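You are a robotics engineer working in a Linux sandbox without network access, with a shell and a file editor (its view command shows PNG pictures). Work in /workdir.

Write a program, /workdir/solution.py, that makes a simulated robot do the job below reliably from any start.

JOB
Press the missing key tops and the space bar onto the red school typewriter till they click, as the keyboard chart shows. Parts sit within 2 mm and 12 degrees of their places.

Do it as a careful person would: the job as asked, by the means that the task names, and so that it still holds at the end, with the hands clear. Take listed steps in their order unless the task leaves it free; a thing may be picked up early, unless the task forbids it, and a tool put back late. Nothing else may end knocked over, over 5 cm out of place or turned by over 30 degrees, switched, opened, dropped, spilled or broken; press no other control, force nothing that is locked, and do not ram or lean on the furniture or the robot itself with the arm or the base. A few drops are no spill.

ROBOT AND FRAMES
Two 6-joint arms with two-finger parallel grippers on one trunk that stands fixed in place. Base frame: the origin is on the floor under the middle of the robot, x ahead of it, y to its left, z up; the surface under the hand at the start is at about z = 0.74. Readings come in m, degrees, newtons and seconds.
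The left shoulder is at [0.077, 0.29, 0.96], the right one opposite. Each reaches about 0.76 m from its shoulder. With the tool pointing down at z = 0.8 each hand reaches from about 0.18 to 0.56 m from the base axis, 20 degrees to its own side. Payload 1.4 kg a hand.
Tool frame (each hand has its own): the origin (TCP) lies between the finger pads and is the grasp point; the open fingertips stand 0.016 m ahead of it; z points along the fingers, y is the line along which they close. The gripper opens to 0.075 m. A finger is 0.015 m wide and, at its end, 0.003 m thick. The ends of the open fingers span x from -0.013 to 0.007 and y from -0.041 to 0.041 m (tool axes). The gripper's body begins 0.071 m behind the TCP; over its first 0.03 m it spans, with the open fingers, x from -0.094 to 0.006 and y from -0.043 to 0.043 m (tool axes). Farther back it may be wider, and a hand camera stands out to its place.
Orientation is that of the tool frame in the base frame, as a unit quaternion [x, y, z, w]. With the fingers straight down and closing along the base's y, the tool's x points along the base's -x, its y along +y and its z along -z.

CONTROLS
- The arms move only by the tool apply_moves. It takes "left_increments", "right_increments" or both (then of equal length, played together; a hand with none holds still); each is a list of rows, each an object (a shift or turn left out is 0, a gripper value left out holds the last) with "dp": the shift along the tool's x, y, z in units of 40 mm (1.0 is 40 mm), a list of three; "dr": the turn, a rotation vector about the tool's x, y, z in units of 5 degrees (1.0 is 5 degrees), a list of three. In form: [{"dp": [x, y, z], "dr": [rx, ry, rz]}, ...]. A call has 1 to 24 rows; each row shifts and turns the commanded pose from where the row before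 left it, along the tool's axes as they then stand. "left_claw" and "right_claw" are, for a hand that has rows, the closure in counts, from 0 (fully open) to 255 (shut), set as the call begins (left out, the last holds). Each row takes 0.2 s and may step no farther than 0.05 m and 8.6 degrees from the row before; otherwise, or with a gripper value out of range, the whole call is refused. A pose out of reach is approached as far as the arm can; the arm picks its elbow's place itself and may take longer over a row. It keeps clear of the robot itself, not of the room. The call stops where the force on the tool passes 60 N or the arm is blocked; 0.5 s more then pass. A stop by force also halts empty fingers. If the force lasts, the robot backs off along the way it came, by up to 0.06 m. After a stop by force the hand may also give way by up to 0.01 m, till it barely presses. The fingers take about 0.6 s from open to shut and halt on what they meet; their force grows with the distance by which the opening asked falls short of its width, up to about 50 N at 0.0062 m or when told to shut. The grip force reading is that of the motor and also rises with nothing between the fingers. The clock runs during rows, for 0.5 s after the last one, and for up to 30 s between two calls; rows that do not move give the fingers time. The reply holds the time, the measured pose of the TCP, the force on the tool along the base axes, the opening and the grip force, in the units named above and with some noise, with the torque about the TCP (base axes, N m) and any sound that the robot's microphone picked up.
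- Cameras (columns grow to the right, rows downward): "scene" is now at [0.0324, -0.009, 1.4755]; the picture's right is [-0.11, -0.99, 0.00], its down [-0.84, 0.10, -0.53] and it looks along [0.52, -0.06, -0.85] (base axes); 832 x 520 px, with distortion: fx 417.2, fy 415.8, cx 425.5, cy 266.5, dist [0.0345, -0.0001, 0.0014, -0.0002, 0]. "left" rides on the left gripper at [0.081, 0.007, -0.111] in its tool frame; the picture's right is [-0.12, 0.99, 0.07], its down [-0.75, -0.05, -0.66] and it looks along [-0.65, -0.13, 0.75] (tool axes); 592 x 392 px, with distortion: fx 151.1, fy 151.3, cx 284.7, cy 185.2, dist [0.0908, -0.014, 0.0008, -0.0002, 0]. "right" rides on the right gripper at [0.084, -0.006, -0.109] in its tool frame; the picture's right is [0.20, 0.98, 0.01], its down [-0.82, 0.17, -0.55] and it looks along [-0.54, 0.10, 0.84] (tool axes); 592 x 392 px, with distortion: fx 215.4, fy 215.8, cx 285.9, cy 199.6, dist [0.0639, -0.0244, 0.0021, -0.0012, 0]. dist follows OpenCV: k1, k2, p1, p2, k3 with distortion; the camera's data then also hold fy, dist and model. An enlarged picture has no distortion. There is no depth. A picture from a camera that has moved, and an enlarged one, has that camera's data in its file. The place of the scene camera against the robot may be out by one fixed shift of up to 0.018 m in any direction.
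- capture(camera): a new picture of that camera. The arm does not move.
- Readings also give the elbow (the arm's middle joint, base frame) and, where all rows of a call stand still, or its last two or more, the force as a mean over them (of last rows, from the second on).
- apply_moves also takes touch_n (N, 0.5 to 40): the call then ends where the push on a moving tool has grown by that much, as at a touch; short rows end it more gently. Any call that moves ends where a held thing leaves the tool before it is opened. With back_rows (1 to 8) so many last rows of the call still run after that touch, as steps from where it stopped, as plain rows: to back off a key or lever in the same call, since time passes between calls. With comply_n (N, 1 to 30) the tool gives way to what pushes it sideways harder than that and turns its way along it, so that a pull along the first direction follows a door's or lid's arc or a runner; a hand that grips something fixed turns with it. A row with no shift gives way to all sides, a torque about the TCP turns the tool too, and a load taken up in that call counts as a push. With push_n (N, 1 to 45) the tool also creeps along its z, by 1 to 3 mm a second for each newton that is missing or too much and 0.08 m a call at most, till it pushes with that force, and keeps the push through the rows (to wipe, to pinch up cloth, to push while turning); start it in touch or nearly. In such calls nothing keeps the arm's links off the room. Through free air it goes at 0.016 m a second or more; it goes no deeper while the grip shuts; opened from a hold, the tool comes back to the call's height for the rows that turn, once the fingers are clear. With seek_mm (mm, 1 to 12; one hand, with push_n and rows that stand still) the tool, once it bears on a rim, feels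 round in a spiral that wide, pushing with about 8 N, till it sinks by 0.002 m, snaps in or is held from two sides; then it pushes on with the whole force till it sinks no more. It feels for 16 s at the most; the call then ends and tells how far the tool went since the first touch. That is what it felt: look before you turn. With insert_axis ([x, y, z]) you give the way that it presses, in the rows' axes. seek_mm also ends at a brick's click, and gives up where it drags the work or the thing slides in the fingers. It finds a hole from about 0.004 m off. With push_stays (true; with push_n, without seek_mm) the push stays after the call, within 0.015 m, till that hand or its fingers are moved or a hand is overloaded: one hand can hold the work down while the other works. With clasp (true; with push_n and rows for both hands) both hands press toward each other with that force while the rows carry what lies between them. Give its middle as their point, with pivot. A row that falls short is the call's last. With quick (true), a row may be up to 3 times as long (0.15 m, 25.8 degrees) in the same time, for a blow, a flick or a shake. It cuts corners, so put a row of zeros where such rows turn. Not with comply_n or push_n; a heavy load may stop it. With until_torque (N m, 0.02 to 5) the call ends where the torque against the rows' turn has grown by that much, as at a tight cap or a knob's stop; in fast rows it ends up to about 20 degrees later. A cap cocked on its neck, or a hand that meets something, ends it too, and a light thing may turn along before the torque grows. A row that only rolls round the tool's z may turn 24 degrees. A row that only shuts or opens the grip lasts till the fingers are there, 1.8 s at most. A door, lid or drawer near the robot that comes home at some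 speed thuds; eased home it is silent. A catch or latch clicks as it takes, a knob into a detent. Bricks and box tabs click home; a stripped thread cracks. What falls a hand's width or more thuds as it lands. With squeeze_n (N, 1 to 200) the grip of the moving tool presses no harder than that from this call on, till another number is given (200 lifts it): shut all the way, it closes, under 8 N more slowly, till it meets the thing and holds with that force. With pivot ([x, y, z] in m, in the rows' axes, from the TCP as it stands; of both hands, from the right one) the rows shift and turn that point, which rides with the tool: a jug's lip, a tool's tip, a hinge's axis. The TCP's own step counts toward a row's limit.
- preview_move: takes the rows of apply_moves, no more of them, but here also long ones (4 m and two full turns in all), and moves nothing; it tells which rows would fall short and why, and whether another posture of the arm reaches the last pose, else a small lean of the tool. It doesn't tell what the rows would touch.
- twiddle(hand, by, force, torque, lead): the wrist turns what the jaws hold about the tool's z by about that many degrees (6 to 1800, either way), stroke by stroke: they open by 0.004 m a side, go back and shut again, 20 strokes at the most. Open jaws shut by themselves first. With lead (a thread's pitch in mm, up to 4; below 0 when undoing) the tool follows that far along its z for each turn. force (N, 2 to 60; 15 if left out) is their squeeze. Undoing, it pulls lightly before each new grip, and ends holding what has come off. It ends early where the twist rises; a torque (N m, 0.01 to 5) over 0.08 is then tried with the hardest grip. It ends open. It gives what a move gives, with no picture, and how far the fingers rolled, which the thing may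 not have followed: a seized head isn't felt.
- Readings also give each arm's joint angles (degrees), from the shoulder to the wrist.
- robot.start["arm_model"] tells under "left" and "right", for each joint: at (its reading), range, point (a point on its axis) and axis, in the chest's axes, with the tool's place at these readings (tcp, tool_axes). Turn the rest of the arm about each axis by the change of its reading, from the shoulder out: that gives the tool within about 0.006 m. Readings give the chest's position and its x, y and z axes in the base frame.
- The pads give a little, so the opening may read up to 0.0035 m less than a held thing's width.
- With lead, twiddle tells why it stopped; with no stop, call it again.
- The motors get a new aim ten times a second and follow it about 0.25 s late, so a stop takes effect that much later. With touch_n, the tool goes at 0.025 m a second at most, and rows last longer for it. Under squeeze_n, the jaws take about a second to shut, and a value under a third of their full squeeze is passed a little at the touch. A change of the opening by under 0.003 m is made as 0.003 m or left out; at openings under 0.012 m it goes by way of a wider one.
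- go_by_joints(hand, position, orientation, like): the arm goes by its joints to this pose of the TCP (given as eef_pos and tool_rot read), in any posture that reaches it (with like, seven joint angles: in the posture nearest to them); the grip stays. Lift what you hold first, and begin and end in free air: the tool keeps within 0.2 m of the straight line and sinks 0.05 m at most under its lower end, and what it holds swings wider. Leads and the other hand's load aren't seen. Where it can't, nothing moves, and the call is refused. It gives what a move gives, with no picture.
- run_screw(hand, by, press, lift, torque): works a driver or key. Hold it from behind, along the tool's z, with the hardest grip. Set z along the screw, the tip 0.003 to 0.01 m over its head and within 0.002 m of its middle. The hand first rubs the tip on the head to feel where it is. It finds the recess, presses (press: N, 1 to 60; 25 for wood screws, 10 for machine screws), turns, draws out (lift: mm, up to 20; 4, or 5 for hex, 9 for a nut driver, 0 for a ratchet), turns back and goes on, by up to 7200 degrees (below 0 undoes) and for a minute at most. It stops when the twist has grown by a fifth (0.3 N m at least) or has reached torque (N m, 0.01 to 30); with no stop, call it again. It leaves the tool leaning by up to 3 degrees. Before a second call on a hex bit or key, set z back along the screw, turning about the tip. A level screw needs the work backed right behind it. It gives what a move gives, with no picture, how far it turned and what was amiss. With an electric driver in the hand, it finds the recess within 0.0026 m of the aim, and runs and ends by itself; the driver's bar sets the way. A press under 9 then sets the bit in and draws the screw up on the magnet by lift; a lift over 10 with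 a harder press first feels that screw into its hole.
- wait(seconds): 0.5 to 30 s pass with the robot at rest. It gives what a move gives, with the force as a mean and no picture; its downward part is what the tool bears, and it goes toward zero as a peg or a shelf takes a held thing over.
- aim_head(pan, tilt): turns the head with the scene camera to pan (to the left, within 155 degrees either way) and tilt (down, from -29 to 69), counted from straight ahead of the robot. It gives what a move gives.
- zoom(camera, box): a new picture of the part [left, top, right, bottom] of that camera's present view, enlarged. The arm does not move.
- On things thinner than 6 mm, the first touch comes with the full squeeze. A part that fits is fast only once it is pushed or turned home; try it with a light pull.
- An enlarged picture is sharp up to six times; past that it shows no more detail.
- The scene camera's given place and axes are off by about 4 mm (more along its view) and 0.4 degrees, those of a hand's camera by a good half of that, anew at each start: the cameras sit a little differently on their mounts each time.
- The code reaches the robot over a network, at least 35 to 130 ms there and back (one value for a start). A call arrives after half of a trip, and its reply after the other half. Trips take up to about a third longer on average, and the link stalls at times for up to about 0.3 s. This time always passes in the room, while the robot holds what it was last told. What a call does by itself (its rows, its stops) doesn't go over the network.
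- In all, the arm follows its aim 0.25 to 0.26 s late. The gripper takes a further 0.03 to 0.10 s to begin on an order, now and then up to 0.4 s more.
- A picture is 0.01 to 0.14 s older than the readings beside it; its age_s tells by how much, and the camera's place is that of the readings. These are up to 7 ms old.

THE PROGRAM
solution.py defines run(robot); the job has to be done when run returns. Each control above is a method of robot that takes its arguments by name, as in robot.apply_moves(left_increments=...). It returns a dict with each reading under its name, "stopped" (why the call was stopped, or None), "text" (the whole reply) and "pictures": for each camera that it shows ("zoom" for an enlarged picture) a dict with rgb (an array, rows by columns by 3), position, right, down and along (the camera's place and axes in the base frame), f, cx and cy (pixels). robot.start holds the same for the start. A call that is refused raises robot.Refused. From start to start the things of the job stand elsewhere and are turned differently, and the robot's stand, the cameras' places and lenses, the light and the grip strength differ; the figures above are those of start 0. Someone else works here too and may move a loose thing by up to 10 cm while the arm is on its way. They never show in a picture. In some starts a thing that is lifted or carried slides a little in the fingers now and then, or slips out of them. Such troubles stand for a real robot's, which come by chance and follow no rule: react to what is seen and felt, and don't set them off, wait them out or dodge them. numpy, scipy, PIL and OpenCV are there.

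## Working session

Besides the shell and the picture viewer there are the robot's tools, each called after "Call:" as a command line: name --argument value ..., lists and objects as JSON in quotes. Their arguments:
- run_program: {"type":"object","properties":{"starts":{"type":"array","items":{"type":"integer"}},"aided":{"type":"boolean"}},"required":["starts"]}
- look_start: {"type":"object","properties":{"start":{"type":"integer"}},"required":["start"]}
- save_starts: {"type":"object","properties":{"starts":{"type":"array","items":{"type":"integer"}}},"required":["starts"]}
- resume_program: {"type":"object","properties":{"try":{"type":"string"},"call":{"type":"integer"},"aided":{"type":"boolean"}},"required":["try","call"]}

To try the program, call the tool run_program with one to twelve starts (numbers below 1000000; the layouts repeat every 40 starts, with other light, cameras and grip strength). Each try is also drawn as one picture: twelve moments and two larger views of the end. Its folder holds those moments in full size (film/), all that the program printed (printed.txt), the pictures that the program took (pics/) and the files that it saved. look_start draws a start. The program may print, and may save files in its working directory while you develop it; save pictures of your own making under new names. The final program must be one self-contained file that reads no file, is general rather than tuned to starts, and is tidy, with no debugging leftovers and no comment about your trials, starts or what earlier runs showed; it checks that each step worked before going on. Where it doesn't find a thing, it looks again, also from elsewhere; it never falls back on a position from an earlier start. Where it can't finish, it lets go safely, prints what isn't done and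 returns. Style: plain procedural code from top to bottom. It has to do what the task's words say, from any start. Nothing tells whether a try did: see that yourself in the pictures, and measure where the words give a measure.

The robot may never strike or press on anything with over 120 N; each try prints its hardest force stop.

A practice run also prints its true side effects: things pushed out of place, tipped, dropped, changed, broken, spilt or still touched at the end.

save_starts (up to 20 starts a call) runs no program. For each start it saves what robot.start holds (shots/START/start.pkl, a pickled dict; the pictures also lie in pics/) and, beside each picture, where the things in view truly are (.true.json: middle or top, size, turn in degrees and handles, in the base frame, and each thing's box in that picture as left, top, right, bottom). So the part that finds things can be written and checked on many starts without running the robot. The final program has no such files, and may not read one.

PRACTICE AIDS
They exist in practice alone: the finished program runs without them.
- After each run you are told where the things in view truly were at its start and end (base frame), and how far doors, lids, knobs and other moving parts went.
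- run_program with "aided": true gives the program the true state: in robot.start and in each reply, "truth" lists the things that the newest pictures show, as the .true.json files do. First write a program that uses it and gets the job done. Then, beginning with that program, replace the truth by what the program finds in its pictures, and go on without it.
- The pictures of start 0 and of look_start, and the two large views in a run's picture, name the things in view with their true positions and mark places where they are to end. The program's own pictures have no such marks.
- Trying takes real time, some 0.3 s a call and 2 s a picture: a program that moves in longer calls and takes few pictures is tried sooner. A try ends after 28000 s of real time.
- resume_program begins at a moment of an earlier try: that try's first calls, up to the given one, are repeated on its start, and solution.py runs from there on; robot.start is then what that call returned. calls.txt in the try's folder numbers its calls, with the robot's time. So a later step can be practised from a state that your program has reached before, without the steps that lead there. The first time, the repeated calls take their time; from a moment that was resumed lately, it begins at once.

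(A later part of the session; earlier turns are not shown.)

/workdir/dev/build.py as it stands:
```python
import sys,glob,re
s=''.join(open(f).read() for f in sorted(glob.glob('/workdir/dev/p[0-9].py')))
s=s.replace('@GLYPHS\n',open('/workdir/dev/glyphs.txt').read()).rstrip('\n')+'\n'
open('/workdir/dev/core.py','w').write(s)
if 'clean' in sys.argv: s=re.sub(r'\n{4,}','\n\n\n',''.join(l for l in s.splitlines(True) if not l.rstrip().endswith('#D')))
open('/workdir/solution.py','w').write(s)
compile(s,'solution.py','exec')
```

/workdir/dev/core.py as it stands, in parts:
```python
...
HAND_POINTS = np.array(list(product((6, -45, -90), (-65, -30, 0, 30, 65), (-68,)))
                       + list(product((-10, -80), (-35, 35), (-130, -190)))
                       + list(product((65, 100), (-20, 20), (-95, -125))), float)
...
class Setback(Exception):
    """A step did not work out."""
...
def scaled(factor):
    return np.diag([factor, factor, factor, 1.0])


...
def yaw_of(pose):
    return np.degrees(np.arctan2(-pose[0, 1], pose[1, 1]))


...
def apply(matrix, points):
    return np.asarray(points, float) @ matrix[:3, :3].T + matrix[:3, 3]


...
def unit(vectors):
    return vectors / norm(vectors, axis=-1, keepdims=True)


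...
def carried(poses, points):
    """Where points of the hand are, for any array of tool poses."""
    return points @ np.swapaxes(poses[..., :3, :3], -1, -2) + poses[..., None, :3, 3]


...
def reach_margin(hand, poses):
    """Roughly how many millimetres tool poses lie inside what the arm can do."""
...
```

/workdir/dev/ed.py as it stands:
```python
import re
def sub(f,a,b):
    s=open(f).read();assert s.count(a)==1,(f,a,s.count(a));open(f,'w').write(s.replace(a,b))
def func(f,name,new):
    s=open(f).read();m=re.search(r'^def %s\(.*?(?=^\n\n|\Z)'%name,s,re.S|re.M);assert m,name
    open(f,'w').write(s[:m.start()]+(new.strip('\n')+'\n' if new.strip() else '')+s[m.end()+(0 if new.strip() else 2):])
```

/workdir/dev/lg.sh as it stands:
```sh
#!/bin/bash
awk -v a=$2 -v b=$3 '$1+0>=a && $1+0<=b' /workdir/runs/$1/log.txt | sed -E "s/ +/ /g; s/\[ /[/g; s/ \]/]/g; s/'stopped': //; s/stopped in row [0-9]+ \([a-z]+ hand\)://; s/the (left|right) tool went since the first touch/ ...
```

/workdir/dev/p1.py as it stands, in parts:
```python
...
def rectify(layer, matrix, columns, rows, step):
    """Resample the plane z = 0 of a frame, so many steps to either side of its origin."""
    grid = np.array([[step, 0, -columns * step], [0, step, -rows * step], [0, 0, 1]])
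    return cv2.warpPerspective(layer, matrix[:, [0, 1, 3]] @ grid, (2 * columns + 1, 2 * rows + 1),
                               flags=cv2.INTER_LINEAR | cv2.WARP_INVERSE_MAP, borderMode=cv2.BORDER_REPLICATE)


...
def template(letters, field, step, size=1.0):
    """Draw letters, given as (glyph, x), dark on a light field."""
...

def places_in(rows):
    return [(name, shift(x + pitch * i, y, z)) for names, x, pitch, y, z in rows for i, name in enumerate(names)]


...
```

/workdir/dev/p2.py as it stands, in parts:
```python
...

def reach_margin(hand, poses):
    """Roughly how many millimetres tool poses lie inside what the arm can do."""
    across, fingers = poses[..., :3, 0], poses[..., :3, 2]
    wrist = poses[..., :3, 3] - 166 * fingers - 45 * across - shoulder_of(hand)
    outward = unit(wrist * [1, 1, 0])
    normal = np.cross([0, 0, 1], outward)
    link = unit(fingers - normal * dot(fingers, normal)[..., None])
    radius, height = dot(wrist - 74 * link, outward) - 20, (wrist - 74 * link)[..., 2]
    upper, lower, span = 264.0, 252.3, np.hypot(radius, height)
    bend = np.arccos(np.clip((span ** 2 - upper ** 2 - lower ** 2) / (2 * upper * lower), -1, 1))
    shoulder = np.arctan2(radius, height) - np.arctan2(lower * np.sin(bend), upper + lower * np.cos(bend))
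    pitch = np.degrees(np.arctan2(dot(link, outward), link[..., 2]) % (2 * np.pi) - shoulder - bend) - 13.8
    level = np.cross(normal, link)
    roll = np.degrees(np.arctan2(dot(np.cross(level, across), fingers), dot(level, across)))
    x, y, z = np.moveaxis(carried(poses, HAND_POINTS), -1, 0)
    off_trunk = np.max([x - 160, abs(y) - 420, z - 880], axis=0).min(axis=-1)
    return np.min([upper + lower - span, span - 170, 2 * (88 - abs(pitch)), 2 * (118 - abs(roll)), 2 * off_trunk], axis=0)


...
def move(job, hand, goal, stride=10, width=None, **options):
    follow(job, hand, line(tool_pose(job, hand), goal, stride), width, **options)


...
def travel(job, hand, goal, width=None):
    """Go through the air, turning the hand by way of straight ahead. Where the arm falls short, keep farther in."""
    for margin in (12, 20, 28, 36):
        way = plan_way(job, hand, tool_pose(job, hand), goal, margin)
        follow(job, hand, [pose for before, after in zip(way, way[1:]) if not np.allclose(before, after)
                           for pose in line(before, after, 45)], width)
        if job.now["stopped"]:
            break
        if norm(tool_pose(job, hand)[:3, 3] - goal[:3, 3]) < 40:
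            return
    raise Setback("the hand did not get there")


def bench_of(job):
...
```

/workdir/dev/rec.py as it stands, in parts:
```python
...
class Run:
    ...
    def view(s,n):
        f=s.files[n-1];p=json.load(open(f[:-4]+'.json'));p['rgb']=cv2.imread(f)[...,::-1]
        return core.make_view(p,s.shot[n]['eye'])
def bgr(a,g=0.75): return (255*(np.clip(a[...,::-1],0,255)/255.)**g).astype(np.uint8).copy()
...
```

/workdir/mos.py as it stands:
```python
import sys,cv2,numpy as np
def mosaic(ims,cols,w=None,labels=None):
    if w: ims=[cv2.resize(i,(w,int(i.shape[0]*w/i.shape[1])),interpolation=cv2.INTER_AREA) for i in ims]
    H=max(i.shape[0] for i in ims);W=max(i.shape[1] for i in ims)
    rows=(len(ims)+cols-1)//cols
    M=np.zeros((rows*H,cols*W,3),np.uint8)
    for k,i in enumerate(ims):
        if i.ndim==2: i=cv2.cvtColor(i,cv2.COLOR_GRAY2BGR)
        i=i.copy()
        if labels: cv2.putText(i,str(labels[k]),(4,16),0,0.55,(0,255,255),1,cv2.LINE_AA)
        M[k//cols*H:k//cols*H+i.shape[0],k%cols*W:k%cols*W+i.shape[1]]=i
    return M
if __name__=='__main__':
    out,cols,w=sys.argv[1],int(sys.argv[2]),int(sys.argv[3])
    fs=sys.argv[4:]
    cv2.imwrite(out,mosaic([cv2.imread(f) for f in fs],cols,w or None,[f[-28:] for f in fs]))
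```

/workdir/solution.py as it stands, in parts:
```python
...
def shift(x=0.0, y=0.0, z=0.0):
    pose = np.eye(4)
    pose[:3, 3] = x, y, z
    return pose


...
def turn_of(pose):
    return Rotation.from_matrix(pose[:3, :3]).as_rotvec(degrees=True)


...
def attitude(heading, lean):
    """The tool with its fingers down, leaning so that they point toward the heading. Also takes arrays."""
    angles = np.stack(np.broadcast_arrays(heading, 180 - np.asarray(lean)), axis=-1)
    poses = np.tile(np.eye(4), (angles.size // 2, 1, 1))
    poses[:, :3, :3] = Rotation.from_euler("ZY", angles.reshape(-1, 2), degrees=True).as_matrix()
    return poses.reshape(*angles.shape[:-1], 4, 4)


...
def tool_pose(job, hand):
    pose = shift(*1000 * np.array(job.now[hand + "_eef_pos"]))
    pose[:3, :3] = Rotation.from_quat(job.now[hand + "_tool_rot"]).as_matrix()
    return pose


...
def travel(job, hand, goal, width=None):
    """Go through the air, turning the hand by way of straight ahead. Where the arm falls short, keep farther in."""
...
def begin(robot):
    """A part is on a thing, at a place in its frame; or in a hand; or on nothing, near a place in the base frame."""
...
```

View /workdir/tmp/a.png

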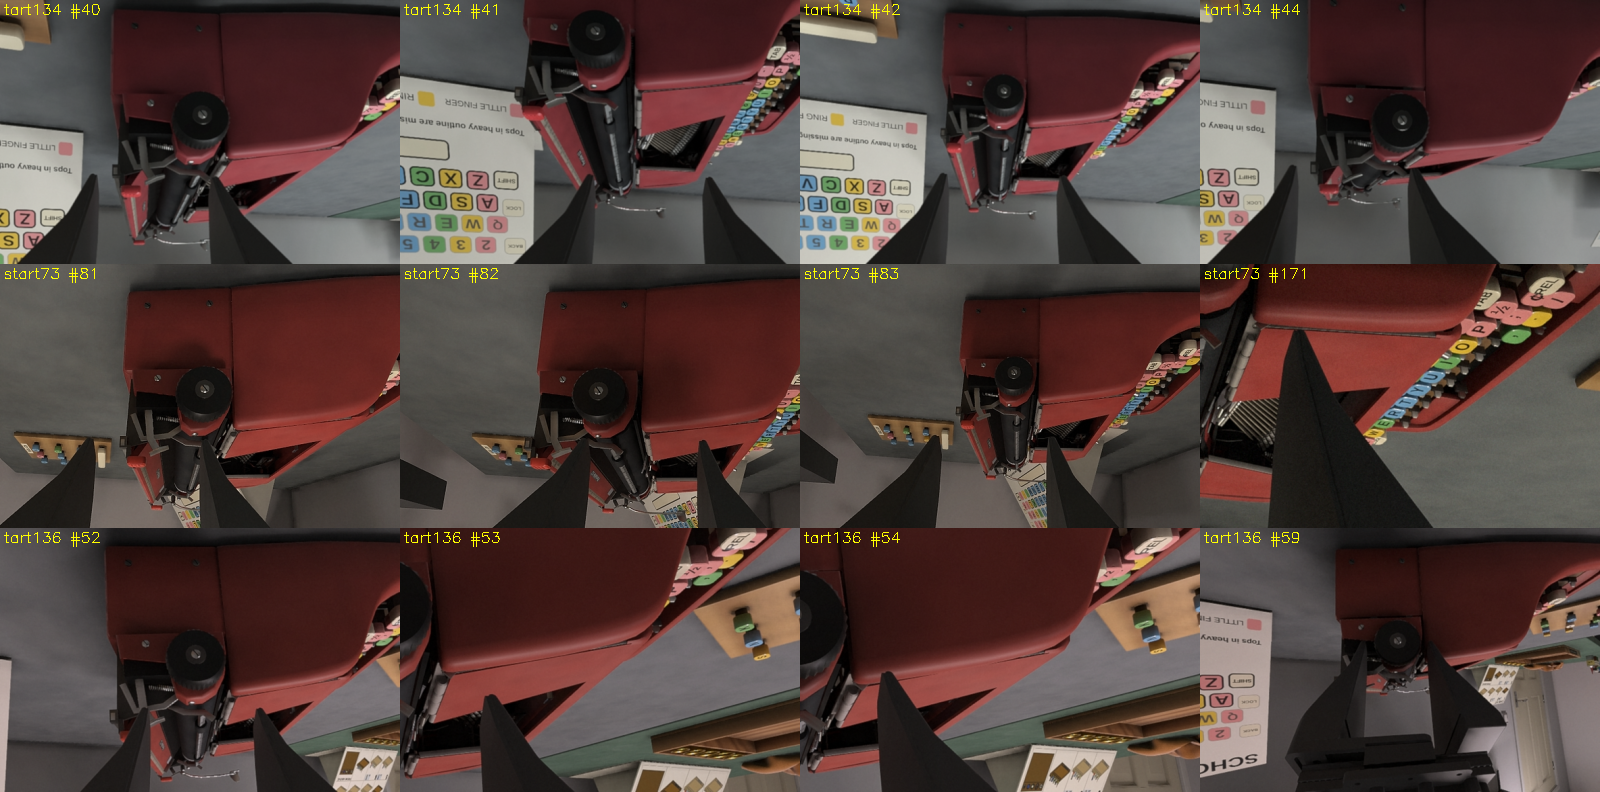

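```bash
cd /workdir; grep STROKES runs/039_start73/log.txt | sed -E 's/ +/ /g' | cut -c1-190; dev/lg.sh 039_start73 165 192 130 | head -14; echo; dev/lg.sh 039_start73 455 530 200 | head -24
```

```text
 78.6 STROKES [609.93 32.64 752.24] 104.49 [('left', 10, 37), ('left', 4, 5), ('left', 8, 34), ('right', 10, 35), ('right', 9, 37)] 205.9 24.92
 100.4 STROKES [605.75 40.96 739. ] 103.91 [('left', 9, 33), ('left', 5, 6), ('left', 9, 38), ('right', 9, 35), ('right', 8, 33)] 221.3 31.3
 151.3 STROKES [513.55 63.96 740.64] 140.38 [('left', 2, -2), ('left', 10, 41), ('left', 10, 43), ('left', 5, 21)] 183.48 40.4
 192.6 STROKES [513.47 63.77 740.05] 140.4 [('left', 6, 1), ('left', 9, 38), ('right', 9, 25), ('right', 10, 42)] 170.54 48.2
 235.2 STROKES [491.22 41.3 741.27] 141.75 [('left', 4, -5), ('left', 10, 41), ('left', 8, 34), ('right', 8, 33)] 161.85 56.12
 276.2 STROKES [491.29 40.5 740.13] 141.32 [('left', 4, -5), ('left', 10, 41), ('left', 8, 34), ('right', 8, 33)] 162.85 64.31
 316.6 STROKES [493.29 40.12 740.86] 140.76 [('left', 5, 6), ('left', 8, 34), ('right', 10, 27), ('right', 9, 37)] 150.29 70.4
 357.8 STROKES [456.02 6.13 741.46] 145.82 [('left', 2, -2), ('left', 9, 38), ('right', 10, 39), ('right', 7, 29)] 141.58 76.8
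 397.4 STROKES [454.2 -10.08 741.99] 142.48 [('left', 9, 37), ('right', 10, 35), ('right', 7, 29)] 161.32 83.83
 441.8 STROKES [362.64 -9.27 741.5 ] 178.53 [('right', 10, 35), ('right', 7, 29)] 101.13 89.63
 481.4 STROKES [344.01 38.71 756.59] 174.32 [('right', 10, 35), ('right', 9, 34)] 92.37 95.03
 497.5 STROKES [341.03 39.19 755.07] 174.63 [('left', 9, 31), ('right', 10, 37)] 104.67 99.46
 518.6 STROKES [362.24 -7.49 740.54] 178.25 [] 114.06 106.14
 169.0 LOST #102 (2, 2, 0, 0, 9.17) None
 170.2 LOST #103 (2, 2, 0, 0, 9.85) None
 171.3 at handle [14.55 -139.5 29.25] 40.0 [1.85 -1.12 0.33] [2.8, -0.9, -1.1] #103 (2, 2, 0, 0, 9.85) None
 174.6 hold #105 9.7 [0.7, -0.1, 0.6]
 175.9 haul 2 [-0.1 0. -0.2] [-0.11 -0.22 -0.08] 9.7 [-0.3, 0.2, 0.4] 0.2
 176.9 haul 2 [14.18 7.27 1.62] [2.49 1.69 -2.58] 10.5 [-8.9, -2.6, 6.0] -1.3
 178.0 haul 2 [26.74 12.8 7.98] [4.92 3.28 -5.16] 10.5 [-5.5, -6.6, 3.1] -0.2
 179.0 haul 2 [38.29 17.24 14.61] [7.41 4.99 -7.47] 10.5 [-17.1, -5.8, 4.5] -0.5
 180.0 haul 2 [47.67 20.9 22.9] [9.91 6.22 -9.25] 10.5 [-5.4, -7.6, 0.5] 1.8
 181.0 haul 2 [57.17 24.51 29.77] [12.2 7.28 -10.34] 10.5 [-17.6, -7.3, 2.7] 1.0
 182.0 haul 2 [64.62 27.4 38.29] [13.75 8.26 -10.74] 10.5 [-13.2, -8.4, -1.9] 2.9
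 186.4 eased 10.5 [-0.4, -3.5, 0.5] [0.22, -0.35, 0.52]

 455.7 overlook right #167 (22, 22, 0, 0, 0.14) [8.4, -43.8, 17.3]
 459.4 knob #168 0.6 [-23.07 10.6 0.]
 460.9 knob #169 0.65 [-12.18 8.1 0.]
 462.2 knob #170 0.68 [-16.49 6.94 0.]
 462.2 knob off [-21.19 8.31 3.6] 4.51 3.36 1.3
 466.9 ! {'right hand out of reach, ': "row 3 (row 3: the arm would meet the robot's body; short by 0.004 m and 0.0 degrees)"}
 466.9 LOST #174 (3, 4, 0, 0, 1.05) None
 468.0 ! {'right hand out of reach, ': "row 1 (row 1: the arm would meet the robot's body; short by 0.004 m and 0.0 degrees)"}
 468.0 LOST #175 (4, 5, 0, 0, 1.06) None
 469.0 ! {'right hand out of reach, ': "row 1 (row 1: the arm would meet the robot's body; short by 0.004 m and 0.0 degrees)"}
 469.0 LOST #176 (4, 5, 0, 0, 1.06) None
 470.1 ! {'right hand out of reach, ': "row 1 (row 1: the arm would meet the robot's body; short by 0.005 m and 0.0 degrees)"}
 470.1 at handle [165.02 87.5 110.12] 20.0 [0.31 0.95 -25.87] [-0.8, -0.2, 0.1] #176 (4, 5, 0, 0, 1.06) None
 475.0 hold #178 0.0 [-0.6, -1.3, 3.7]
 481.4 overlook right #179 (22, 22, 0, 0, 0.15) [2.1, -17.1, -20.4]
 481.4 slid [344.01 38.71 756.59] 174.32 #179 (22, 22, 0, 0, 0.15) [2.1, -17.1, -20.4] ([0.366, -0.009, 0.809], 177.0)
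 481.4 SETBACK it could not be slid within reach
 481.4 STROKES [344.01 38.71 756.59] 174.32 [('right', 10, 35), ('right', 9, 34)] 92.37 95.03
 486.7 overlook right #180 (22, 22, 0, 0, 0.14) [3.4, 0.1, -1.5]
 490.2 knob #181 0.56 [-48.31 23.81 0.]
 491.9 knob #182 0.65 [-39.59 7.69 0.]
 493.5 knob #183 0.65 [-25.7 50.1 0.]
 495.4 knob #184 0.52 [-41.94 5.86 0.]
 497.5 ! {'right hand out of reach, ': "row 7 (row 7: the arm would meet the robot's body; short by 0.01 m and 0.0 degrees)"}
```

View /workdir/runs/039_start73/film.png

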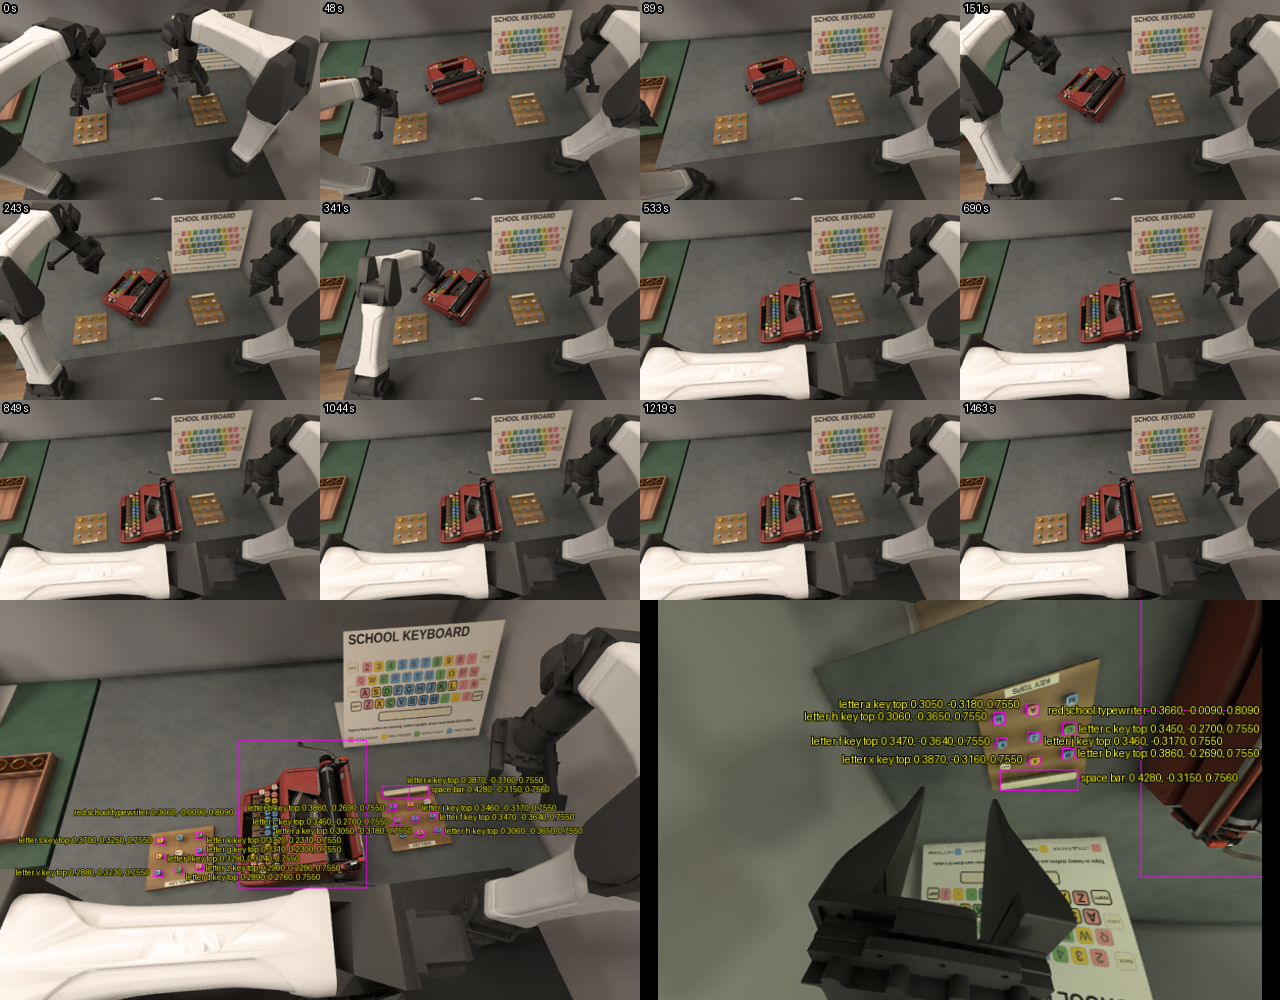

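```bash
cd /workdir; dev/lg.sh 039_start73 497.6 535 230 | head -16; echo; grep -h "would meet" runs/03[3-9]*/log.txt | sed -E "s/.*(left|right) hand out.*(would meet[^;]*);.*/\1 \2/" | sort | uniq -c; grep -c "would meet" runs/03[3-9]*/log.txt | grep -v ":0" | tr '\n' ' '; cat dev/rec.py | head -40
```

```text
 509.7 overlook left #186 (24, 24, 0, 0, 0.14) [-22.0, 45.9, -14.9]
 514.8 knob #187 0.59 [-3.26 41.11 0.]
 515.9 knob #188 0.63 [-54.4 -12.44 0.]
 518.6 ! {'left hand out of reach, ': 'row 10 (row 10: joint 4 at its end (1 is at the shoulder); short by 0.013 m and 0.0 degrees)'}
 518.6 knob #189 0.62 [-35. 12.71 0.]
 518.6 knob off [-133.87 6.8 172.48] 11.71 6.94 8.79
 518.6 SETBACK the knob to slide it by was not seen
 518.6 STROKES [362.24 -7.49 740.54] 178.25 [] 114.06 106.14
 518.6 PART space bar right 35.0 90.0 25.0 [8. -124.6] 106.27
 526.5 ! {'left hand out of reach, ': "row 3 (row 3: the arm would meet the robot's body; short by 0.009 m and 3.0 degrees)"}
 527.3 ! {'left hand out of reach, ': "row 1 (row 1: the arm would meet the robot's body; short by 0.02 m and 5.0 degrees)"}
 528.2 ! {'left hand out of reach, ': "row 1 (row 1: the arm would meet the robot's body; short by 0.02 m and 5.0 degrees)"}
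 529.1 ! {'left hand out of reach, ': "row 1 (row 1: the arm would meet the robot's body; short by 0.02 m and 5.0 degrees)"}
 529.1 SETBACK the hand did not get there
 529.1 PART space bar right 35.0 90.0 25.0 [8. -124.6] 106.69
 530.1 ! {'left hand out of reach, ': "row 1 (row 1: the arm would meet the robot's body; short by 0.03 m and 2.0 degrees)"}

   1184 left would meet the robot's body
      9 right would meet the robot's body
runs/036_start19/log.txt:36 runs/036_start43/log.txt:2 runs/036_start59/log.txt:80 runs/037_start73/log.txt:2 runs/039_start73/log.txt:1073 import pickle,glob,json,cv2,numpy as np,sys
sys.path.insert(0,'/workdir')
from mos import mosaic
import core
from core import *
class Run:
    def __init__(s,run):
        s.name=run;d=f'/workdir/runs/{run}';s.shot={}
        with open(d+'/dump.pkl','rb') as f:
            while 1:
                try:r=pickle.load(f)
                except Exception:break
                s.shot.setdefault(r['n'],{}).update(r)
        s.files=sorted(glob.glob(d+'/pics/*_zoom.png'),key=lambda f:int(f.split('/')[-1].split('_')[0]))
    def view(s,n):
        f=s.files[n-1];p=json.load(open(f[:-4]+'.json'));p['rgb']=cv2.imread(f)[...,::-1]
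        return core.make_view(p,s.shot[n]['eye'])
def bgr(a,g=0.75): return (255*(np.clip(a[...,::-1],0,255)/255.)**g).astype(np.uint8).copy()
def save(ims,cols,w,lab=None,name='a'):
    cv2.imwrite(f'/workdir/tmp/{name}.png',mosaic(ims,cols,w,lab or ['']*len(ims)))
```

```bash
cd /workdir; python3 dev/build.py; cat >> solution.py <<'EOF'


def run(robot):
    job = begin(robot)
    out = []
    hand = "left"
    cases = [((330, y, z), (-12, 0, 0), h, l) for y in (-60, 40, 140, 240) for z in (790, 850, 920, 1000) for h in (-60, -25, 10) for l in (0, 20, 45, 65)]
    cases += [((x, 620, z), (0, -12, 0), h, l) for x in (0, 80, 160) for z in (775, 830) for h in (38, 80, 128) for l in (-20, 0, 25)]
    for place, step, heading, lean in cases:
        poses = [shift(*np.add(place, np.multiply(step, i))) @ attitude(heading, lean) for i in range(23)]
        rows = []
        for before, after in zip([tool_pose(job, hand)] + poses, poses):
            s = inv(before) @ after
            rows.append({"dp": (s[:3, 3] / 40).tolist(), "dr": (turn_of(s) / 5).tolist()})
        try:
            text = robot.preview_move(left_increments=rows)["text"]
        except robot.Refused as e:
            text = "REFUSED " + str(e)
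        out.append((place, heading, lean, poses, text))
    pickle.dump(out, open("probe.pkl", "wb"))
    print(out[5][-1][:500])
EOF
```

```text
(no output)
```

Call:
run_program --starts '[73]' --aided true

```text
start 73: the program ran to its end; ended at 25 s after 246 calls; force stops 0; side effects: none; picture: runs/040_start73/film.png
truly, at the start (base frame, m): red school typewriter middle [0.608, 0.033, 0.809], turned 103.0 degrees; space bar middle [0.428, -0.315, 0.756], turned -89.0 degrees; letter a key top middle [0.305, -0.318, 0.755], turned -89.0 degrees; letter s key top middle [0.37, 0.325, 0.755], turned -89.0 degrees; letter d key top middle [0.289, 0.276, 0.755], turned -89.0 degrees; letter f key top middle [0.347, -0.364, 0.755], turned -89.0 degrees; letter g key top middle [0.331, 0.23, 0.755], turned -89.0 degrees; letter h key top middle [0.306, -0.365, 0.755], turned -89.0 degrees; letter j key top middle [0.346, -0.317, 0.755], turned -89.0 degrees; letter k key top middle [0.372, 0.231, 0.755], turned -89.0 degrees; letter l key top middle [0.329, 0.324, 0.755], turned -89.0 degrees; letter z key top middle [0.29, 0.229, 0.755], turned -89.0 degrees; letter x key top middle [0.387, -0.316, 0.755], turned -89.0 degrees; letter c key top middle [0.345, -0.27, 0.755], turned -89.0 degrees; letter v key top middle [0.288, 0.323, 0.755], turned -89.0 degrees; letter b key top middle [0.386, -0.269, 0.755], turned -89.0 degrees
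truly, at the end (base frame, m): red school typewriter middle [0.608, 0.033, 0.809], turned 103.0 degrees; space bar middle [0.428, -0.315, 0.756], turned -89.0 degrees; letter a key top middle [0.305, -0.318, 0.755], turned -89.0 degrees; letter s key top middle [0.37, 0.325, 0.755], turned -89.0 degrees; letter d key top middle [0.289, 0.276, 0.755], turned -89.0 degrees; letter f key top middle [0.347, -0.364, 0.755], turned -89.0 degrees; letter g key top middle [0.331, 0.23, 0.755], turned -89.0 degrees; letter h key top middle [0.306, -0.365, 0.755], turned -89.0 degrees; letter j key top middle [0.346, -0.317, 0.755], turned -89.0 degrees; letter k key top middle [0.372, 0.231, 0.755], turned -89.0 degrees; letter l key top middle [0.329, 0.324, 0.755], turned -89.0 degrees; letter z key top middle [0.29, 0.229, 0.755], turned -89.0 degrees; letter x key top middle [0.387, -0.316, 0.755], turned -89.0 degrees; letter c key top middle [0.345, -0.27, 0.755], turned -89.0 degrees; letter v key top middle [0.288, 0.323, 0.755], turned -89.0 degrees; letter b key top middle [0.386, -0.269, 0.755], turned -89.0 degrees
left hand would fall short: row 1, 2, 3, 4, 5, 6, 7, 8, 9, 10, 11, 12, 13, 14, 15, 16, 17, 18, 19, 20, 21, 22, 23 (row 1: the arm would meet the other arm; short by 0.087 m and 10.0 degrees; no clear posture reaches the last pose from here)
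```

```bash
cd /workdir; python3 dev/build.py; python3 - <<'EOF'
import pickle
o=pickle.load(open('runs/040_start73/probe.pkl','rb'))
for i in (60,75,200): print(o[i][:3],o[i][-1][:900],'\n')
EOF
```

```text
((330, 40, 850), -60, 0) left hand would fall short: row 9, 10, 11, 12, 13, 14, 15, 16, 17, 18, 19, 20, 21, 22, 23 (row 9: the arm would meet the other arm; short by 0.014 m and 0.0 degrees; no clear posture reaches the last pose from here) 

((330, 40, 920), -60, 65) every row is in reach 

((0, 620, 775), 128, 25) left hand would fall short: row 1, 2, 3, 4, 5, 6, 7, 8, 9, 10, 11, 12, 13, 14, 15, 16, 17, 18, 19, 20, 21, 22, 23 (row 1: the arm would meet the robot's body; short by 0.336 m and 73.0 degrees; no clear posture reaches the last pose from here) 
```

```bash
cd /workdir; python3 dev/build.py; cat >> solution.py <<'EOF'


def run(robot):
    job = begin(robot)
    out = []
    hand = "left"
    travel(job, "right", shift(400, -340, 1000) @ attitude(0, 10))
    sets = [(shift(400, 180, 1000) @ attitude(-20, 20), [((330, y, z), (-12, 0, 0), h, l) for y in (-60, 40, 140, 240) for z in (790, 850, 920, 1000) for h in (-60, -25, 10) for l in (0, 20, 45, 65)]),
            (shift(230, 600, 950) @ attitude(65, 10), [((x, 620, z), (0, -12, 0), h, l) for x in (0, 80, 160) for z in (775, 830) for h in (38, 80, 128) for l in (-20, 0, 25)])]
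    for home, cases in sets:
      travel(job, hand, home)
      for place, step, heading, lean in cases:
        poses = [shift(*np.add(place, np.multiply(step, i))) @ attitude(heading, lean) for i in range(23)]
        rows = []
        for before, after in zip([tool_pose(job, hand)] + poses, poses):
            s = inv(before) @ after
            rows.append({"dp": (s[:3, 3] / 40).tolist(), "dr": (turn_of(s) / 5).tolist()})
        try:
            text = robot.preview_move(left_increments=rows)["text"]
        except robot.Refused as e:
            text = "REFUSED " + str(e)
        out.append((place, heading, lean, poses, text))
    pickle.dump(out, open("probe.pkl", "wb"))
EOF
```

```text
(no output)
```

Call:
run_program --starts '[73]' --aided true

```text
start 73: the program ran to its end; ended at 32 s after 249 calls; force stops 0; side effects: none; picture: runs/041_start73/film.png
truly, at the start (base frame, m): red school typewriter middle [0.608, 0.033, 0.809], turned 103.0 degrees; space bar middle [0.428, -0.315, 0.756], turned -89.0 degrees; letter a key top middle [0.305, -0.318, 0.755], turned -89.0 degrees; letter s key top middle [0.37, 0.325, 0.755], turned -89.0 degrees; letter d key top middle [0.289, 0.276, 0.755], turned -89.0 degrees; letter f key top middle [0.347, -0.364, 0.755], turned -89.0 degrees; letter g key top middle [0.331, 0.23, 0.755], turned -89.0 degrees; letter h key top middle [0.306, -0.365, 0.755], turned -89.0 degrees; letter j key top middle [0.346, -0.317, 0.755], turned -89.0 degrees; letter k key top middle [0.372, 0.231, 0.755], turned -89.0 degrees; letter l key top middle [0.329, 0.324, 0.755], turned -89.0 degrees; letter z key top middle [0.29, 0.229, 0.755], turned -89.0 degrees; letter x key top middle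 [0.387, -0.316, 0.755], turned -89.0 degrees; letter c key top middle [0.345, -0.27, 0.755], turned -89.0 degrees; letter v key top middle [0.288, 0.323, 0.755], turned -89.0 degrees; letter b key top middle [0.386, -0.269, 0.755], turned -89.0 degrees
truly, at the end (base frame, m): red school typewriter middle [0.608, 0.033, 0.809], turned 103.0 degrees; space bar middle [0.428, -0.315, 0.756], turned -89.0 degrees; letter a key top middle [0.305, -0.318, 0.755], turned -89.0 degrees; letter s key top middle [0.37, 0.325, 0.755], turned -89.0 degrees; letter d key top middle [0.289, 0.276, 0.755], turned -89.0 degrees; letter f key top middle [0.347, -0.364, 0.755], turned -89.0 degrees; letter g key top middle [0.331, 0.23, 0.755], turned -89.0 degrees; letter h key top middle [0.306, -0.365, 0.755], turned -89.0 degrees; letter j key top middle [0.346, -0.317, 0.755], turned -89.0 degrees; letter k key top middle [0.372, 0.231, 0.755], turned -89.0 degrees; letter l key top middle [0.329, 0.324, 0.755], turned -89.0 degrees; letter z key top middle [0.29, 0.229, 0.755], turned -89.0 degrees; letter x key top middle [0.387, -0.316, 0.755], turned -89.0 degrees; letter c key top middle [0.345, -0.27, 0.755], turned -89.0 degrees; letter v key top middle [0.288, 0.323, 0.755], turned -89.0 degrees; letter b key top middle [0.386, -0.269, 0.755], turned -89.0 degrees
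```

```bash
cd /workdir; python3 dev/build.py; cd dev; cat > t41.py <<'EOF'
import pickle,re
from core import *
o=pickle.load(open('../runs/041_start73/probe.pkl','rb'))
C=[]
for place,h,l,poses,t in o:
    m=re.search(r'\(row (\d+): ([^;(]*)',t)
    k=int(m[1])-1 if m else 23;why=m[2].strip() if m else 'ok'
    C.append((place,h,l,np.array(poses),k,why))
if __name__=='__main__':
  import collections;print(collections.Counter(c[-1] for c in C))
  for place,h,l,poses,k,why in C:
    if 0<k<23:
        r=reach_margin('left',poses[k])
        if r>3: print('%s h%d l%d %s m%.0f'%(poses[k][:3,3].astype(int).tolist(),h,l,why[-6:],r),end=' | ')
EOF
python3 t41.py
```

```text
Counter({"the arm would meet the robot's body": 183, 'ok': 28, 'joint 4 at its end': 25, 'joint 3 at its end': 5, 'joint 6 at its end': 4, 'joint 3, 4 at its end': 1})
[222, -60, 790] h-60 l0 s body m5 | [198, -60, 850] h-60 l0 s body m57 | [198, -60, 850] h-60 l20 s body m50 | [186, -60, 850] h-25 l0 s body m62 | [186, -60, 850] h-25 l20 s body m50 | [174, -60, 850] h10 l0 s body m69 | [174, -60, 850] h10 l20 s body m50 | [66, -60, 920] h-25 l0 s body m41 | [102, -60, 920] h-25 l20 s body m66 | [126, -60, 920] h-25 l45 s body m73 | [90, -60, 920] h10 l45 s body m6 | [78, -60, 1000] h-60 l65 s body m83 | [102, -60, 1000] h-25 l20 s body m30 | [126, -60, 1000] h-25 l45 s body m68 | [138, -60, 1000] h-25 l65 s body m112 | [198, 40, 850] h-60 l0 s body m76 | [198, 40, 850] h-60 l20 s body m50 | [186, 40, 850] h-25 l0 s body m76 | [186, 40, 850] h-25 l20 s body m50 | [174, 40, 850] h10 l0 s body m76 | [174, 40, 850] h10 l20 s body m50 | [102, 40, 920] h-25 l45 s body m73 | [66, 40, 920] h10 l0 s body m53 | [102, 40, 920] h10 l20 s body m48 | [126, 40, 920] h10 l45 s body m18 | [102, 40, 1000] h-25 l45 s body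 m52 | [138, 40, 1000] h-25 l65 s body m90 | [66, 40, 1000] h10 l0 s body m16 | [102, 40, 1000] h10 l20 s body m11 | [198, 140, 850] h-60 l0 s body m76 | [198, 140, 850] h-60 l20 s body m31 | [186, 140, 850] h-25 l0 s body m76 | [186, 140, 850] h-25 l20 s body m28 | [174, 140, 850] h10 l0 s body m68 | [174, 140, 850] h10 l20 s body m40 | [150, 140, 920] h-60 l20 s body m66 | [138, 140, 1000] h-60 l45 s body m72 | [198, 140, 1000] h-60 l65 s body m15 | [198, 240, 850] h-60 l0 s body m43 | [210, 240, 850] h-25 l0 s body m57 | [234, 240, 850] h-25 l20 s body m11 | [174, 240, 850] h10 l0 s body m26 | [138, 240, 920] h-60 l0 s body m37 | [138, 240, 920] h-60 l20 s body m36 | [174, 240, 920] h-60 l45 s body m12 | [174, 240, 920] h-25 l0 s body m45 | [222, 240, 920] h-25 l20 s body m61 | [138, 240, 920] h10 l0 s body m35 | [150, 240, 920] h10 l20 s body m41 | [210, 240, 920] h10 l45 s body m11 | [222, 240, 1000] h-25 l45 s body m69 | [270, 240, 1000] h-25 l65 s body m14 | [234, 240, 1000] h10 l65 s body m45 | [0, 464, 775] h38 l-20 s body m7 | [0, 440, 775] h80 l-20 s body m13 | [0, 572, 775] h80 l25 s body m14 | [0, 452, 775] h128 l-20 s body m12 | [0, 548, 775] h128 l25 s body m5 | [0, 464, 830] h38 l-20 s body m32 | [0, 476, 830] h38 l0 s body m36 | [0, 440, 830] h80 l-20 s body m52 | [0, 440, 830] h80 l0 s body m34 | [0, 464, 830] h128 l-20 s body m36 | [0, 464, 830] h128 l0 s body m36 | [80, 464, 775] h38 l-20 s body m7 | [80, 440, 775] h80 l-20 s body m13 | [80, 572, 775] h80 l25 s body m14 | [80, 452, 775] h128 l-20 s body m12 | [80, 548, 775] h128 l25 s body m5 | [80, 464, 830] h38 l-20 s body m32 | [80, 476, 830] h38 l0 s body m36 | [80, 440, 830] h80 l-20 s body m52 | [80, 452, 830] h80 l0 s body m36 | [80, 464, 830] h128 l-20 s body m36 | [80, 464, 830] h128 l0 s body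 m36 | [160, 404, 775] h38 l-20 s body m13 | [160, 416, 775] h80 l-20 s body m13 | [160, 572, 775] h80 l25 s body m14 | [160, 452, 775] h128 l-20 s body m12 | [160, 404, 830] h38 l-20 s body m32 | [160, 416, 830] h38 l0 s body m36 | [160, 428, 830] h80 l-20 s body m51 | [160, 428, 830] h80 l0 s body m36 | [160, 464, 830] h128 l-20 s body m36 | [160, 464, 830] h128 l0 s body m36 | [160, 476, 830] h128 l25 s body m18 | 
```

```bash
cd /workdir/dev; cat > t42.py <<'EOF'
from t41 import *
from scipy.optimize import differential_evolution
PTS=np.vstack([HAND_POINTS,[(0,-40,10),(0,40,10)]])
free=np.concatenate([p[max(0,k-2):k] for _,_,_,p,k,w in C if k>0]);hit=np.array([p[k] for _,_,_,p,k,w in C if 0<k<23 and 'body' in w])
F,H=carried(free,PTS),carried(hit,PTS)
def off(P,q):
    x,y,z=np.moveaxis(P,-1,0)
    return np.min([np.max([x-q[0],abs(y)-q[1],z-q[2],q[3]-z],axis=0),np.hypot(x,y)-q[4],np.max([np.hypot(x-q[7],abs(y)-300)-q[5],q[6]-z],axis=0)],axis=0).min(-1)
def loss(q): return (np.clip(-off(F,q),0,30)**1.5).sum()+2*(np.clip(off(H,q),0,30)**1.5).sum()
r=differential_evolution(loss,[(100,200),(350,460),(840,960),(650,860),(30,120),(40,140),(700,950),(30,100)],seed=1,maxiter=80,tol=1e-3)
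print(r.x.round(),r.fun);q=r.x
print(np.percentile(off(F,q),[0,2,5,20,50]).round(),np.percentile(off(H,q),[50,80,95,98,100]).round())
for p,o in zip(hit,off(H,q)):
    if o>10: print(p[:3,3].astype(int),round(yaw_of(p)),round(np.degrees(np.arcsin(-p[2,0]))),round(o),round(float(reach_margin('left',p))),end=' | ')
EOF
python3 t42.py
```

```text
[170. 446. 848. 810.  30.  49. 874.  53.] 8166.626295128762
[-47. -24. -19.  -5.   5.] [-3.  3. 10. 16. 23.]
[222 -60 790] -60 0 10 5 | [186 -60 790] -25 0 10 -14 | [174 -60 790] 10 0 10 -6 | [210  40 790] -60 0 10 -19 | [186  40 790] -25 0 10 -14 | [174  40 790] 10 0 10 -6 | [138  40 920] -25 65 22 -21 | [ 138   40 1000] -25 65 23 90 | [210 140 790] -60 0 10 -19 | [186 140 790] -25 0 10 -14 | [174 140 790] 10 0 10 -6 | [222 140 920] -25 65 16 -55 | [210 240 790] -60 0 10 -19 | [174 240 790] 10 0 10 -7 | [210 240 850] -25 0 19 57 | [186 240 850] 10 20 12 -11 | [  0 488 830] 128 25 16 -12 | [ 80 476 775] 80 0 13 -20 | [ 80 500 830] 80 25 10 -12 | 
```

```bash
cd /workdir/dev; cat > t42.py <<'EOF'
from t41 import *
from scipy.optimize import differential_evolution
PTS=np.vstack([HAND_POINTS,[(6,-41,16),(6,41,16)]])
free=np.concatenate([p[max(0,k-2):k] for _,_,_,p,k,w in C if k>0]);hit=np.array([p[k] for _,_,_,p,k,w in C if 0<k<23 and 'body' in w])
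F,H=carried(free,PTS),carried(hit,PTS)
def off(P,q):
    x,y,z=np.moveaxis(P,-1,0)
    return np.min([np.max([x-q[0],abs(y)-q[1],z-q[2]],axis=0),np.maximum(x-q[3],abs(y)-q[4]),np.hypot(x-q[6],abs(y)-300)-q[5]],axis=0).min(-1)
def loss(q): return (np.clip(-off(F,q),0,30)**1.5).sum()+2*(np.clip(off(H,q),0,30)**1.5).sum()
r=differential_evolution(loss,[(100,200),(350,460),(840,960),(-60,60),(20,200),(40,140),(30,100)],seed=1,maxiter=80,tol=1e-3)
print(r.x.round(),r.fun);q=r.x
print(np.percentile(off(F,q),[0,2,5,20,50]).round(),np.percentile(off(H,q),[50,80,95,98,100]).round())
for S,P,s in ((hit,H,1),(free,F,-1)):
  for p,o in list(zip(S,off(P,q)))[::1 if s>0 else 2]:
    if o*s>14: print(p[:3,3].astype(int),round(yaw_of(p)),round(np.degrees(np.arcsin(-p[2,0]))),round(o),end=' | ')
  print()
EOF
python3 t42.py
```

```text
[162. 439. 846. -28.  68.  52.  50.] 5041.230091844687
[-46. -18. -13.  -1.  10.] [-1.  1. 11. 14. 20.]
[222 140 920] -25 65 15 | [210 240 850] -25 0 19 | [  0 488 830] 128 25 15 | [ 80 476 775] 80 0 20 | 
[ 150  140 1000] -60 45 -19 | [ 150  240 1000] -60 0 -15 | [  90  240 1000] -60 20 -25 | [ 150  240 1000] -25 0 -34 | [ 114  240 1000] -25 20 -39 | 
```

```bash
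cd /workdir/dev; python3 - <<'EOF'
from ed import sub,func
sub('p2.py','''    x, y, z = np.moveaxis(carried(poses, HAND_POINTS), -1, 0)
    off_trunk = np.max([x - 160, abs(y) - 420, z - 880], axis=0).min(axis=-1)
    return np.min([upper + lower - span, span - 170, 2 * (88 - abs(pitch)), 2 * (118 - abs(roll)), 2 * off_trunk], axis=0)''',
'''    return np.min([upper + lower - span, span - 170, 2 * (88 - abs(pitch)), 2 * (118 - abs(roll)),
                   2 * off_body(poses)], axis=0)''')
sub('p2.py','''def reach_margin(hand, poses):''','''def off_body(poses):
    """How far the hand stays from the robot's crossbar, column and shoulders."""
    x, y, z = np.moveaxis(carried(poses, np.vstack([HAND_POINTS, (6, -25, 16), (6, 25, 16)])), -1, 0)
    return np.min([np.max([x - 164, abs(y) - 437, z - 860], axis=0), np.maximum(x + 15, abs(y) - 75),
                   np.hypot(x - 52, abs(y) - 300) - 55], axis=(0, -1))


def reach_margin(hand, poses):''')
sub('p2.py','''< 40:
            return
    raise Setback("the hand did not get there")''','''< 40:
            return
        if "robot's body" in job.now["text"]:
            move(job, hand, shift(30, 0, 20) @ tool_pose(job, hand))
    raise Setback("the hand did not get there")''')
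sub('p1.py','''def places_in(rows):''','''def spot_screw(view, face):
    """Seek a bright screw head amid black, in the plane of a knob's face. Returns the correlation and its offset."""
    wanted, spare = template((("knob", 0),), (11, 11), 1.0), 55
    patch = rectify(view.rgb.max(axis=2), view.matrix @ face, spare + 11, spare + 11, 1.0)
    surround = cv2.matchTemplate(patch, (255 - wanted) / (255 - wanted).sum(), cv2.TM_CCORR)
    scores = cv2.matchTemplate(patch, wanted, cv2.TM_CCOEFF_NORMED) * (surround < 1.5 * surround.min() + 6)
    _, score, _, (x, y) = cv2.minMaxLoc(scores)
    spot_screw.info = surround[y, x], surround.min(), np.median(surround)  #D
    return score, np.array([x - spare, y - spare, 0.0])


def places_in(rows):''')
EOF
cd ..; python3 dev/build.py; cd dev; cat > t43.py <<'EOF'
from rec import *
import re
out=[];ims=[]
for f in sorted(glob.glob('/workdir/runs/03[79]*/log.txt')):
    t=open(f).read();ns=re.findall(r'knob #(\d+) (\S+)',t)
    if not ns: continue
    R=Run(f.split('/')[-2]);s=''
    for n,old in ns[:24]:
        n=int(n);v=R.view(n);T=R.shot[n]['tool'];zf=-unit(T[:3,2]*[1,1,0])
        ray=unit(np.linalg.solve(v.matrix[:,:3],[v.rgb.shape[1]/2,v.rgb.shape[0]/2,1]))
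        p0=apply(T,(0,0,72));c=v.eye+ray*((p0-v.eye)@zf)/(ray@zf)
        face=np.eye(4);face[:3,2]=zf;face[:3,0]=0,0,-1;face[:3,1]=np.cross(zf,face[:3,0]);face[:3,3]=c;face=face@scaled(R.shot[n]['size'])
        sc,off=spot_screw(v,face);i=spot_screw.info
        s+=' %.2f(%d/%d/%d)'%(sc,*i)
        ims.append(bgr(rectify(v.rgb,v.matrix@face@shift(*off),30,30,1.0)));cv2.putText(ims[-1],'%d'%(sc*100),(0,10),0,.35,(0,255,255))
    print(R.name,s[:260])
while len(ims)%22: ims.append(ims[0]*0)
cv2.imwrite('../tmp/a.png',np.vstack([np.hstack(ims[i:i+22]) for i in range(0,len(ims),22)]))
EOF
python3 t43.py
```

```text
037_start107  0.69(20/20/87) 0.70(27/26/113) 0.71(22/22/91) 0.75(22/22/73) 0.77(25/25/81) 0.77(23/23/76) 0.77(24/24/78) 0.77(23/23/75) 0.78(22/22/71) 0.77(23/23/71) 0.81(22/22/70) 0.80(22/22/69)
037_start114  0.72(18/18/73) 0.73(18/17/78) 0.67(16/15/73)
037_start117  0.79(22/21/67) 0.76(24/23/70) 0.79(22/22/66) 0.76(20/20/59) 0.76(21/21/60) 0.80(20/20/58)
037_start43  0.82(23/23/78) 0.82(27/27/92) 0.82(27/27/88) 0.80(22/21/92) 0.80(23/23/91) 0.80(24/24/94) 0.84(27/27/82) 0.84(24/24/82) 0.84(26/26/83)
037_start59  0.75(19/19/82) 0.78(19/19/86) 0.78(20/20/85) 0.77(20/20/83) 0.77(18/18/82) 0.78(19/19/83) 0.71(17/16/75) 0.74(18/18/74) 0.74(21/21/80) 0.74(25/25/81) 0.74(26/26/80) 0.74(26/25/80)
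037_start73  0.69(18/18/71) 0.77(16/15/59) 0.76(16/16/64) 0.67(19/18/69) 0.71(14/14/65) 0.68(17/17/68) 0.53(20/20/63) 0.71(18/13/51) 0.63(19/19/58) 0.63(16/16/66) 0.73(14/14/57) 0.70(13/13/58) 0.77(17/17/62) 0.74(19/19/58) 0.49(27/26/58) 0.74(18/18/66) 0.77(17/16/53) 0.46
039_start134  0.74(15/15/59) 0.77(18/18/66) 0.76(14/14/58) 0.75(14/14/58) 0.62(33/18/69) 0.37(38/22/70) 0.72(13/13/56) 0.72(13/13/60) 0.46(34/21/66) 0.76(18/18/61) 0.78(17/17/65) 0.79(21/21/68) 0.68(14/13/58) 0.72(13/13/82) 0.47(30/23/74) 0.74(17/17/66) 0.45(40/23/81) 0.38
039_start136  0.80(15/15/52) 0.80(17/17/58) 0.81(16/16/55)
039_start139  0.79(17/17/81) 0.78(17/17/73) 0.79(19/19/74) 0.80(20/20/94) 0.82(17/17/75) 0.80(16/16/67) 0.71(11/11/53) 0.72(13/13/53) 0.72(15/14/59) 0.72(15/15/54) 0.72(13/13/53) 0.70(15/15/51)
039_start73  0.71(18/18/73) 0.72(15/15/60) 0.47(31/18/67) 0.73(21/21/75) 0.74(20/20/70) 0.76(21/21/70) 0.49(26/15/57) 0.68(8/7/42) 0.43(10/10/46) 0.22(34/22/46) 0.33(17/15/28) 0.43(21/12/49) 0.19(30/16/49) 0.26(26/15/54) 0.48(21/13/54) 0.47(19/14/40) 0.27(34/22/57)
```

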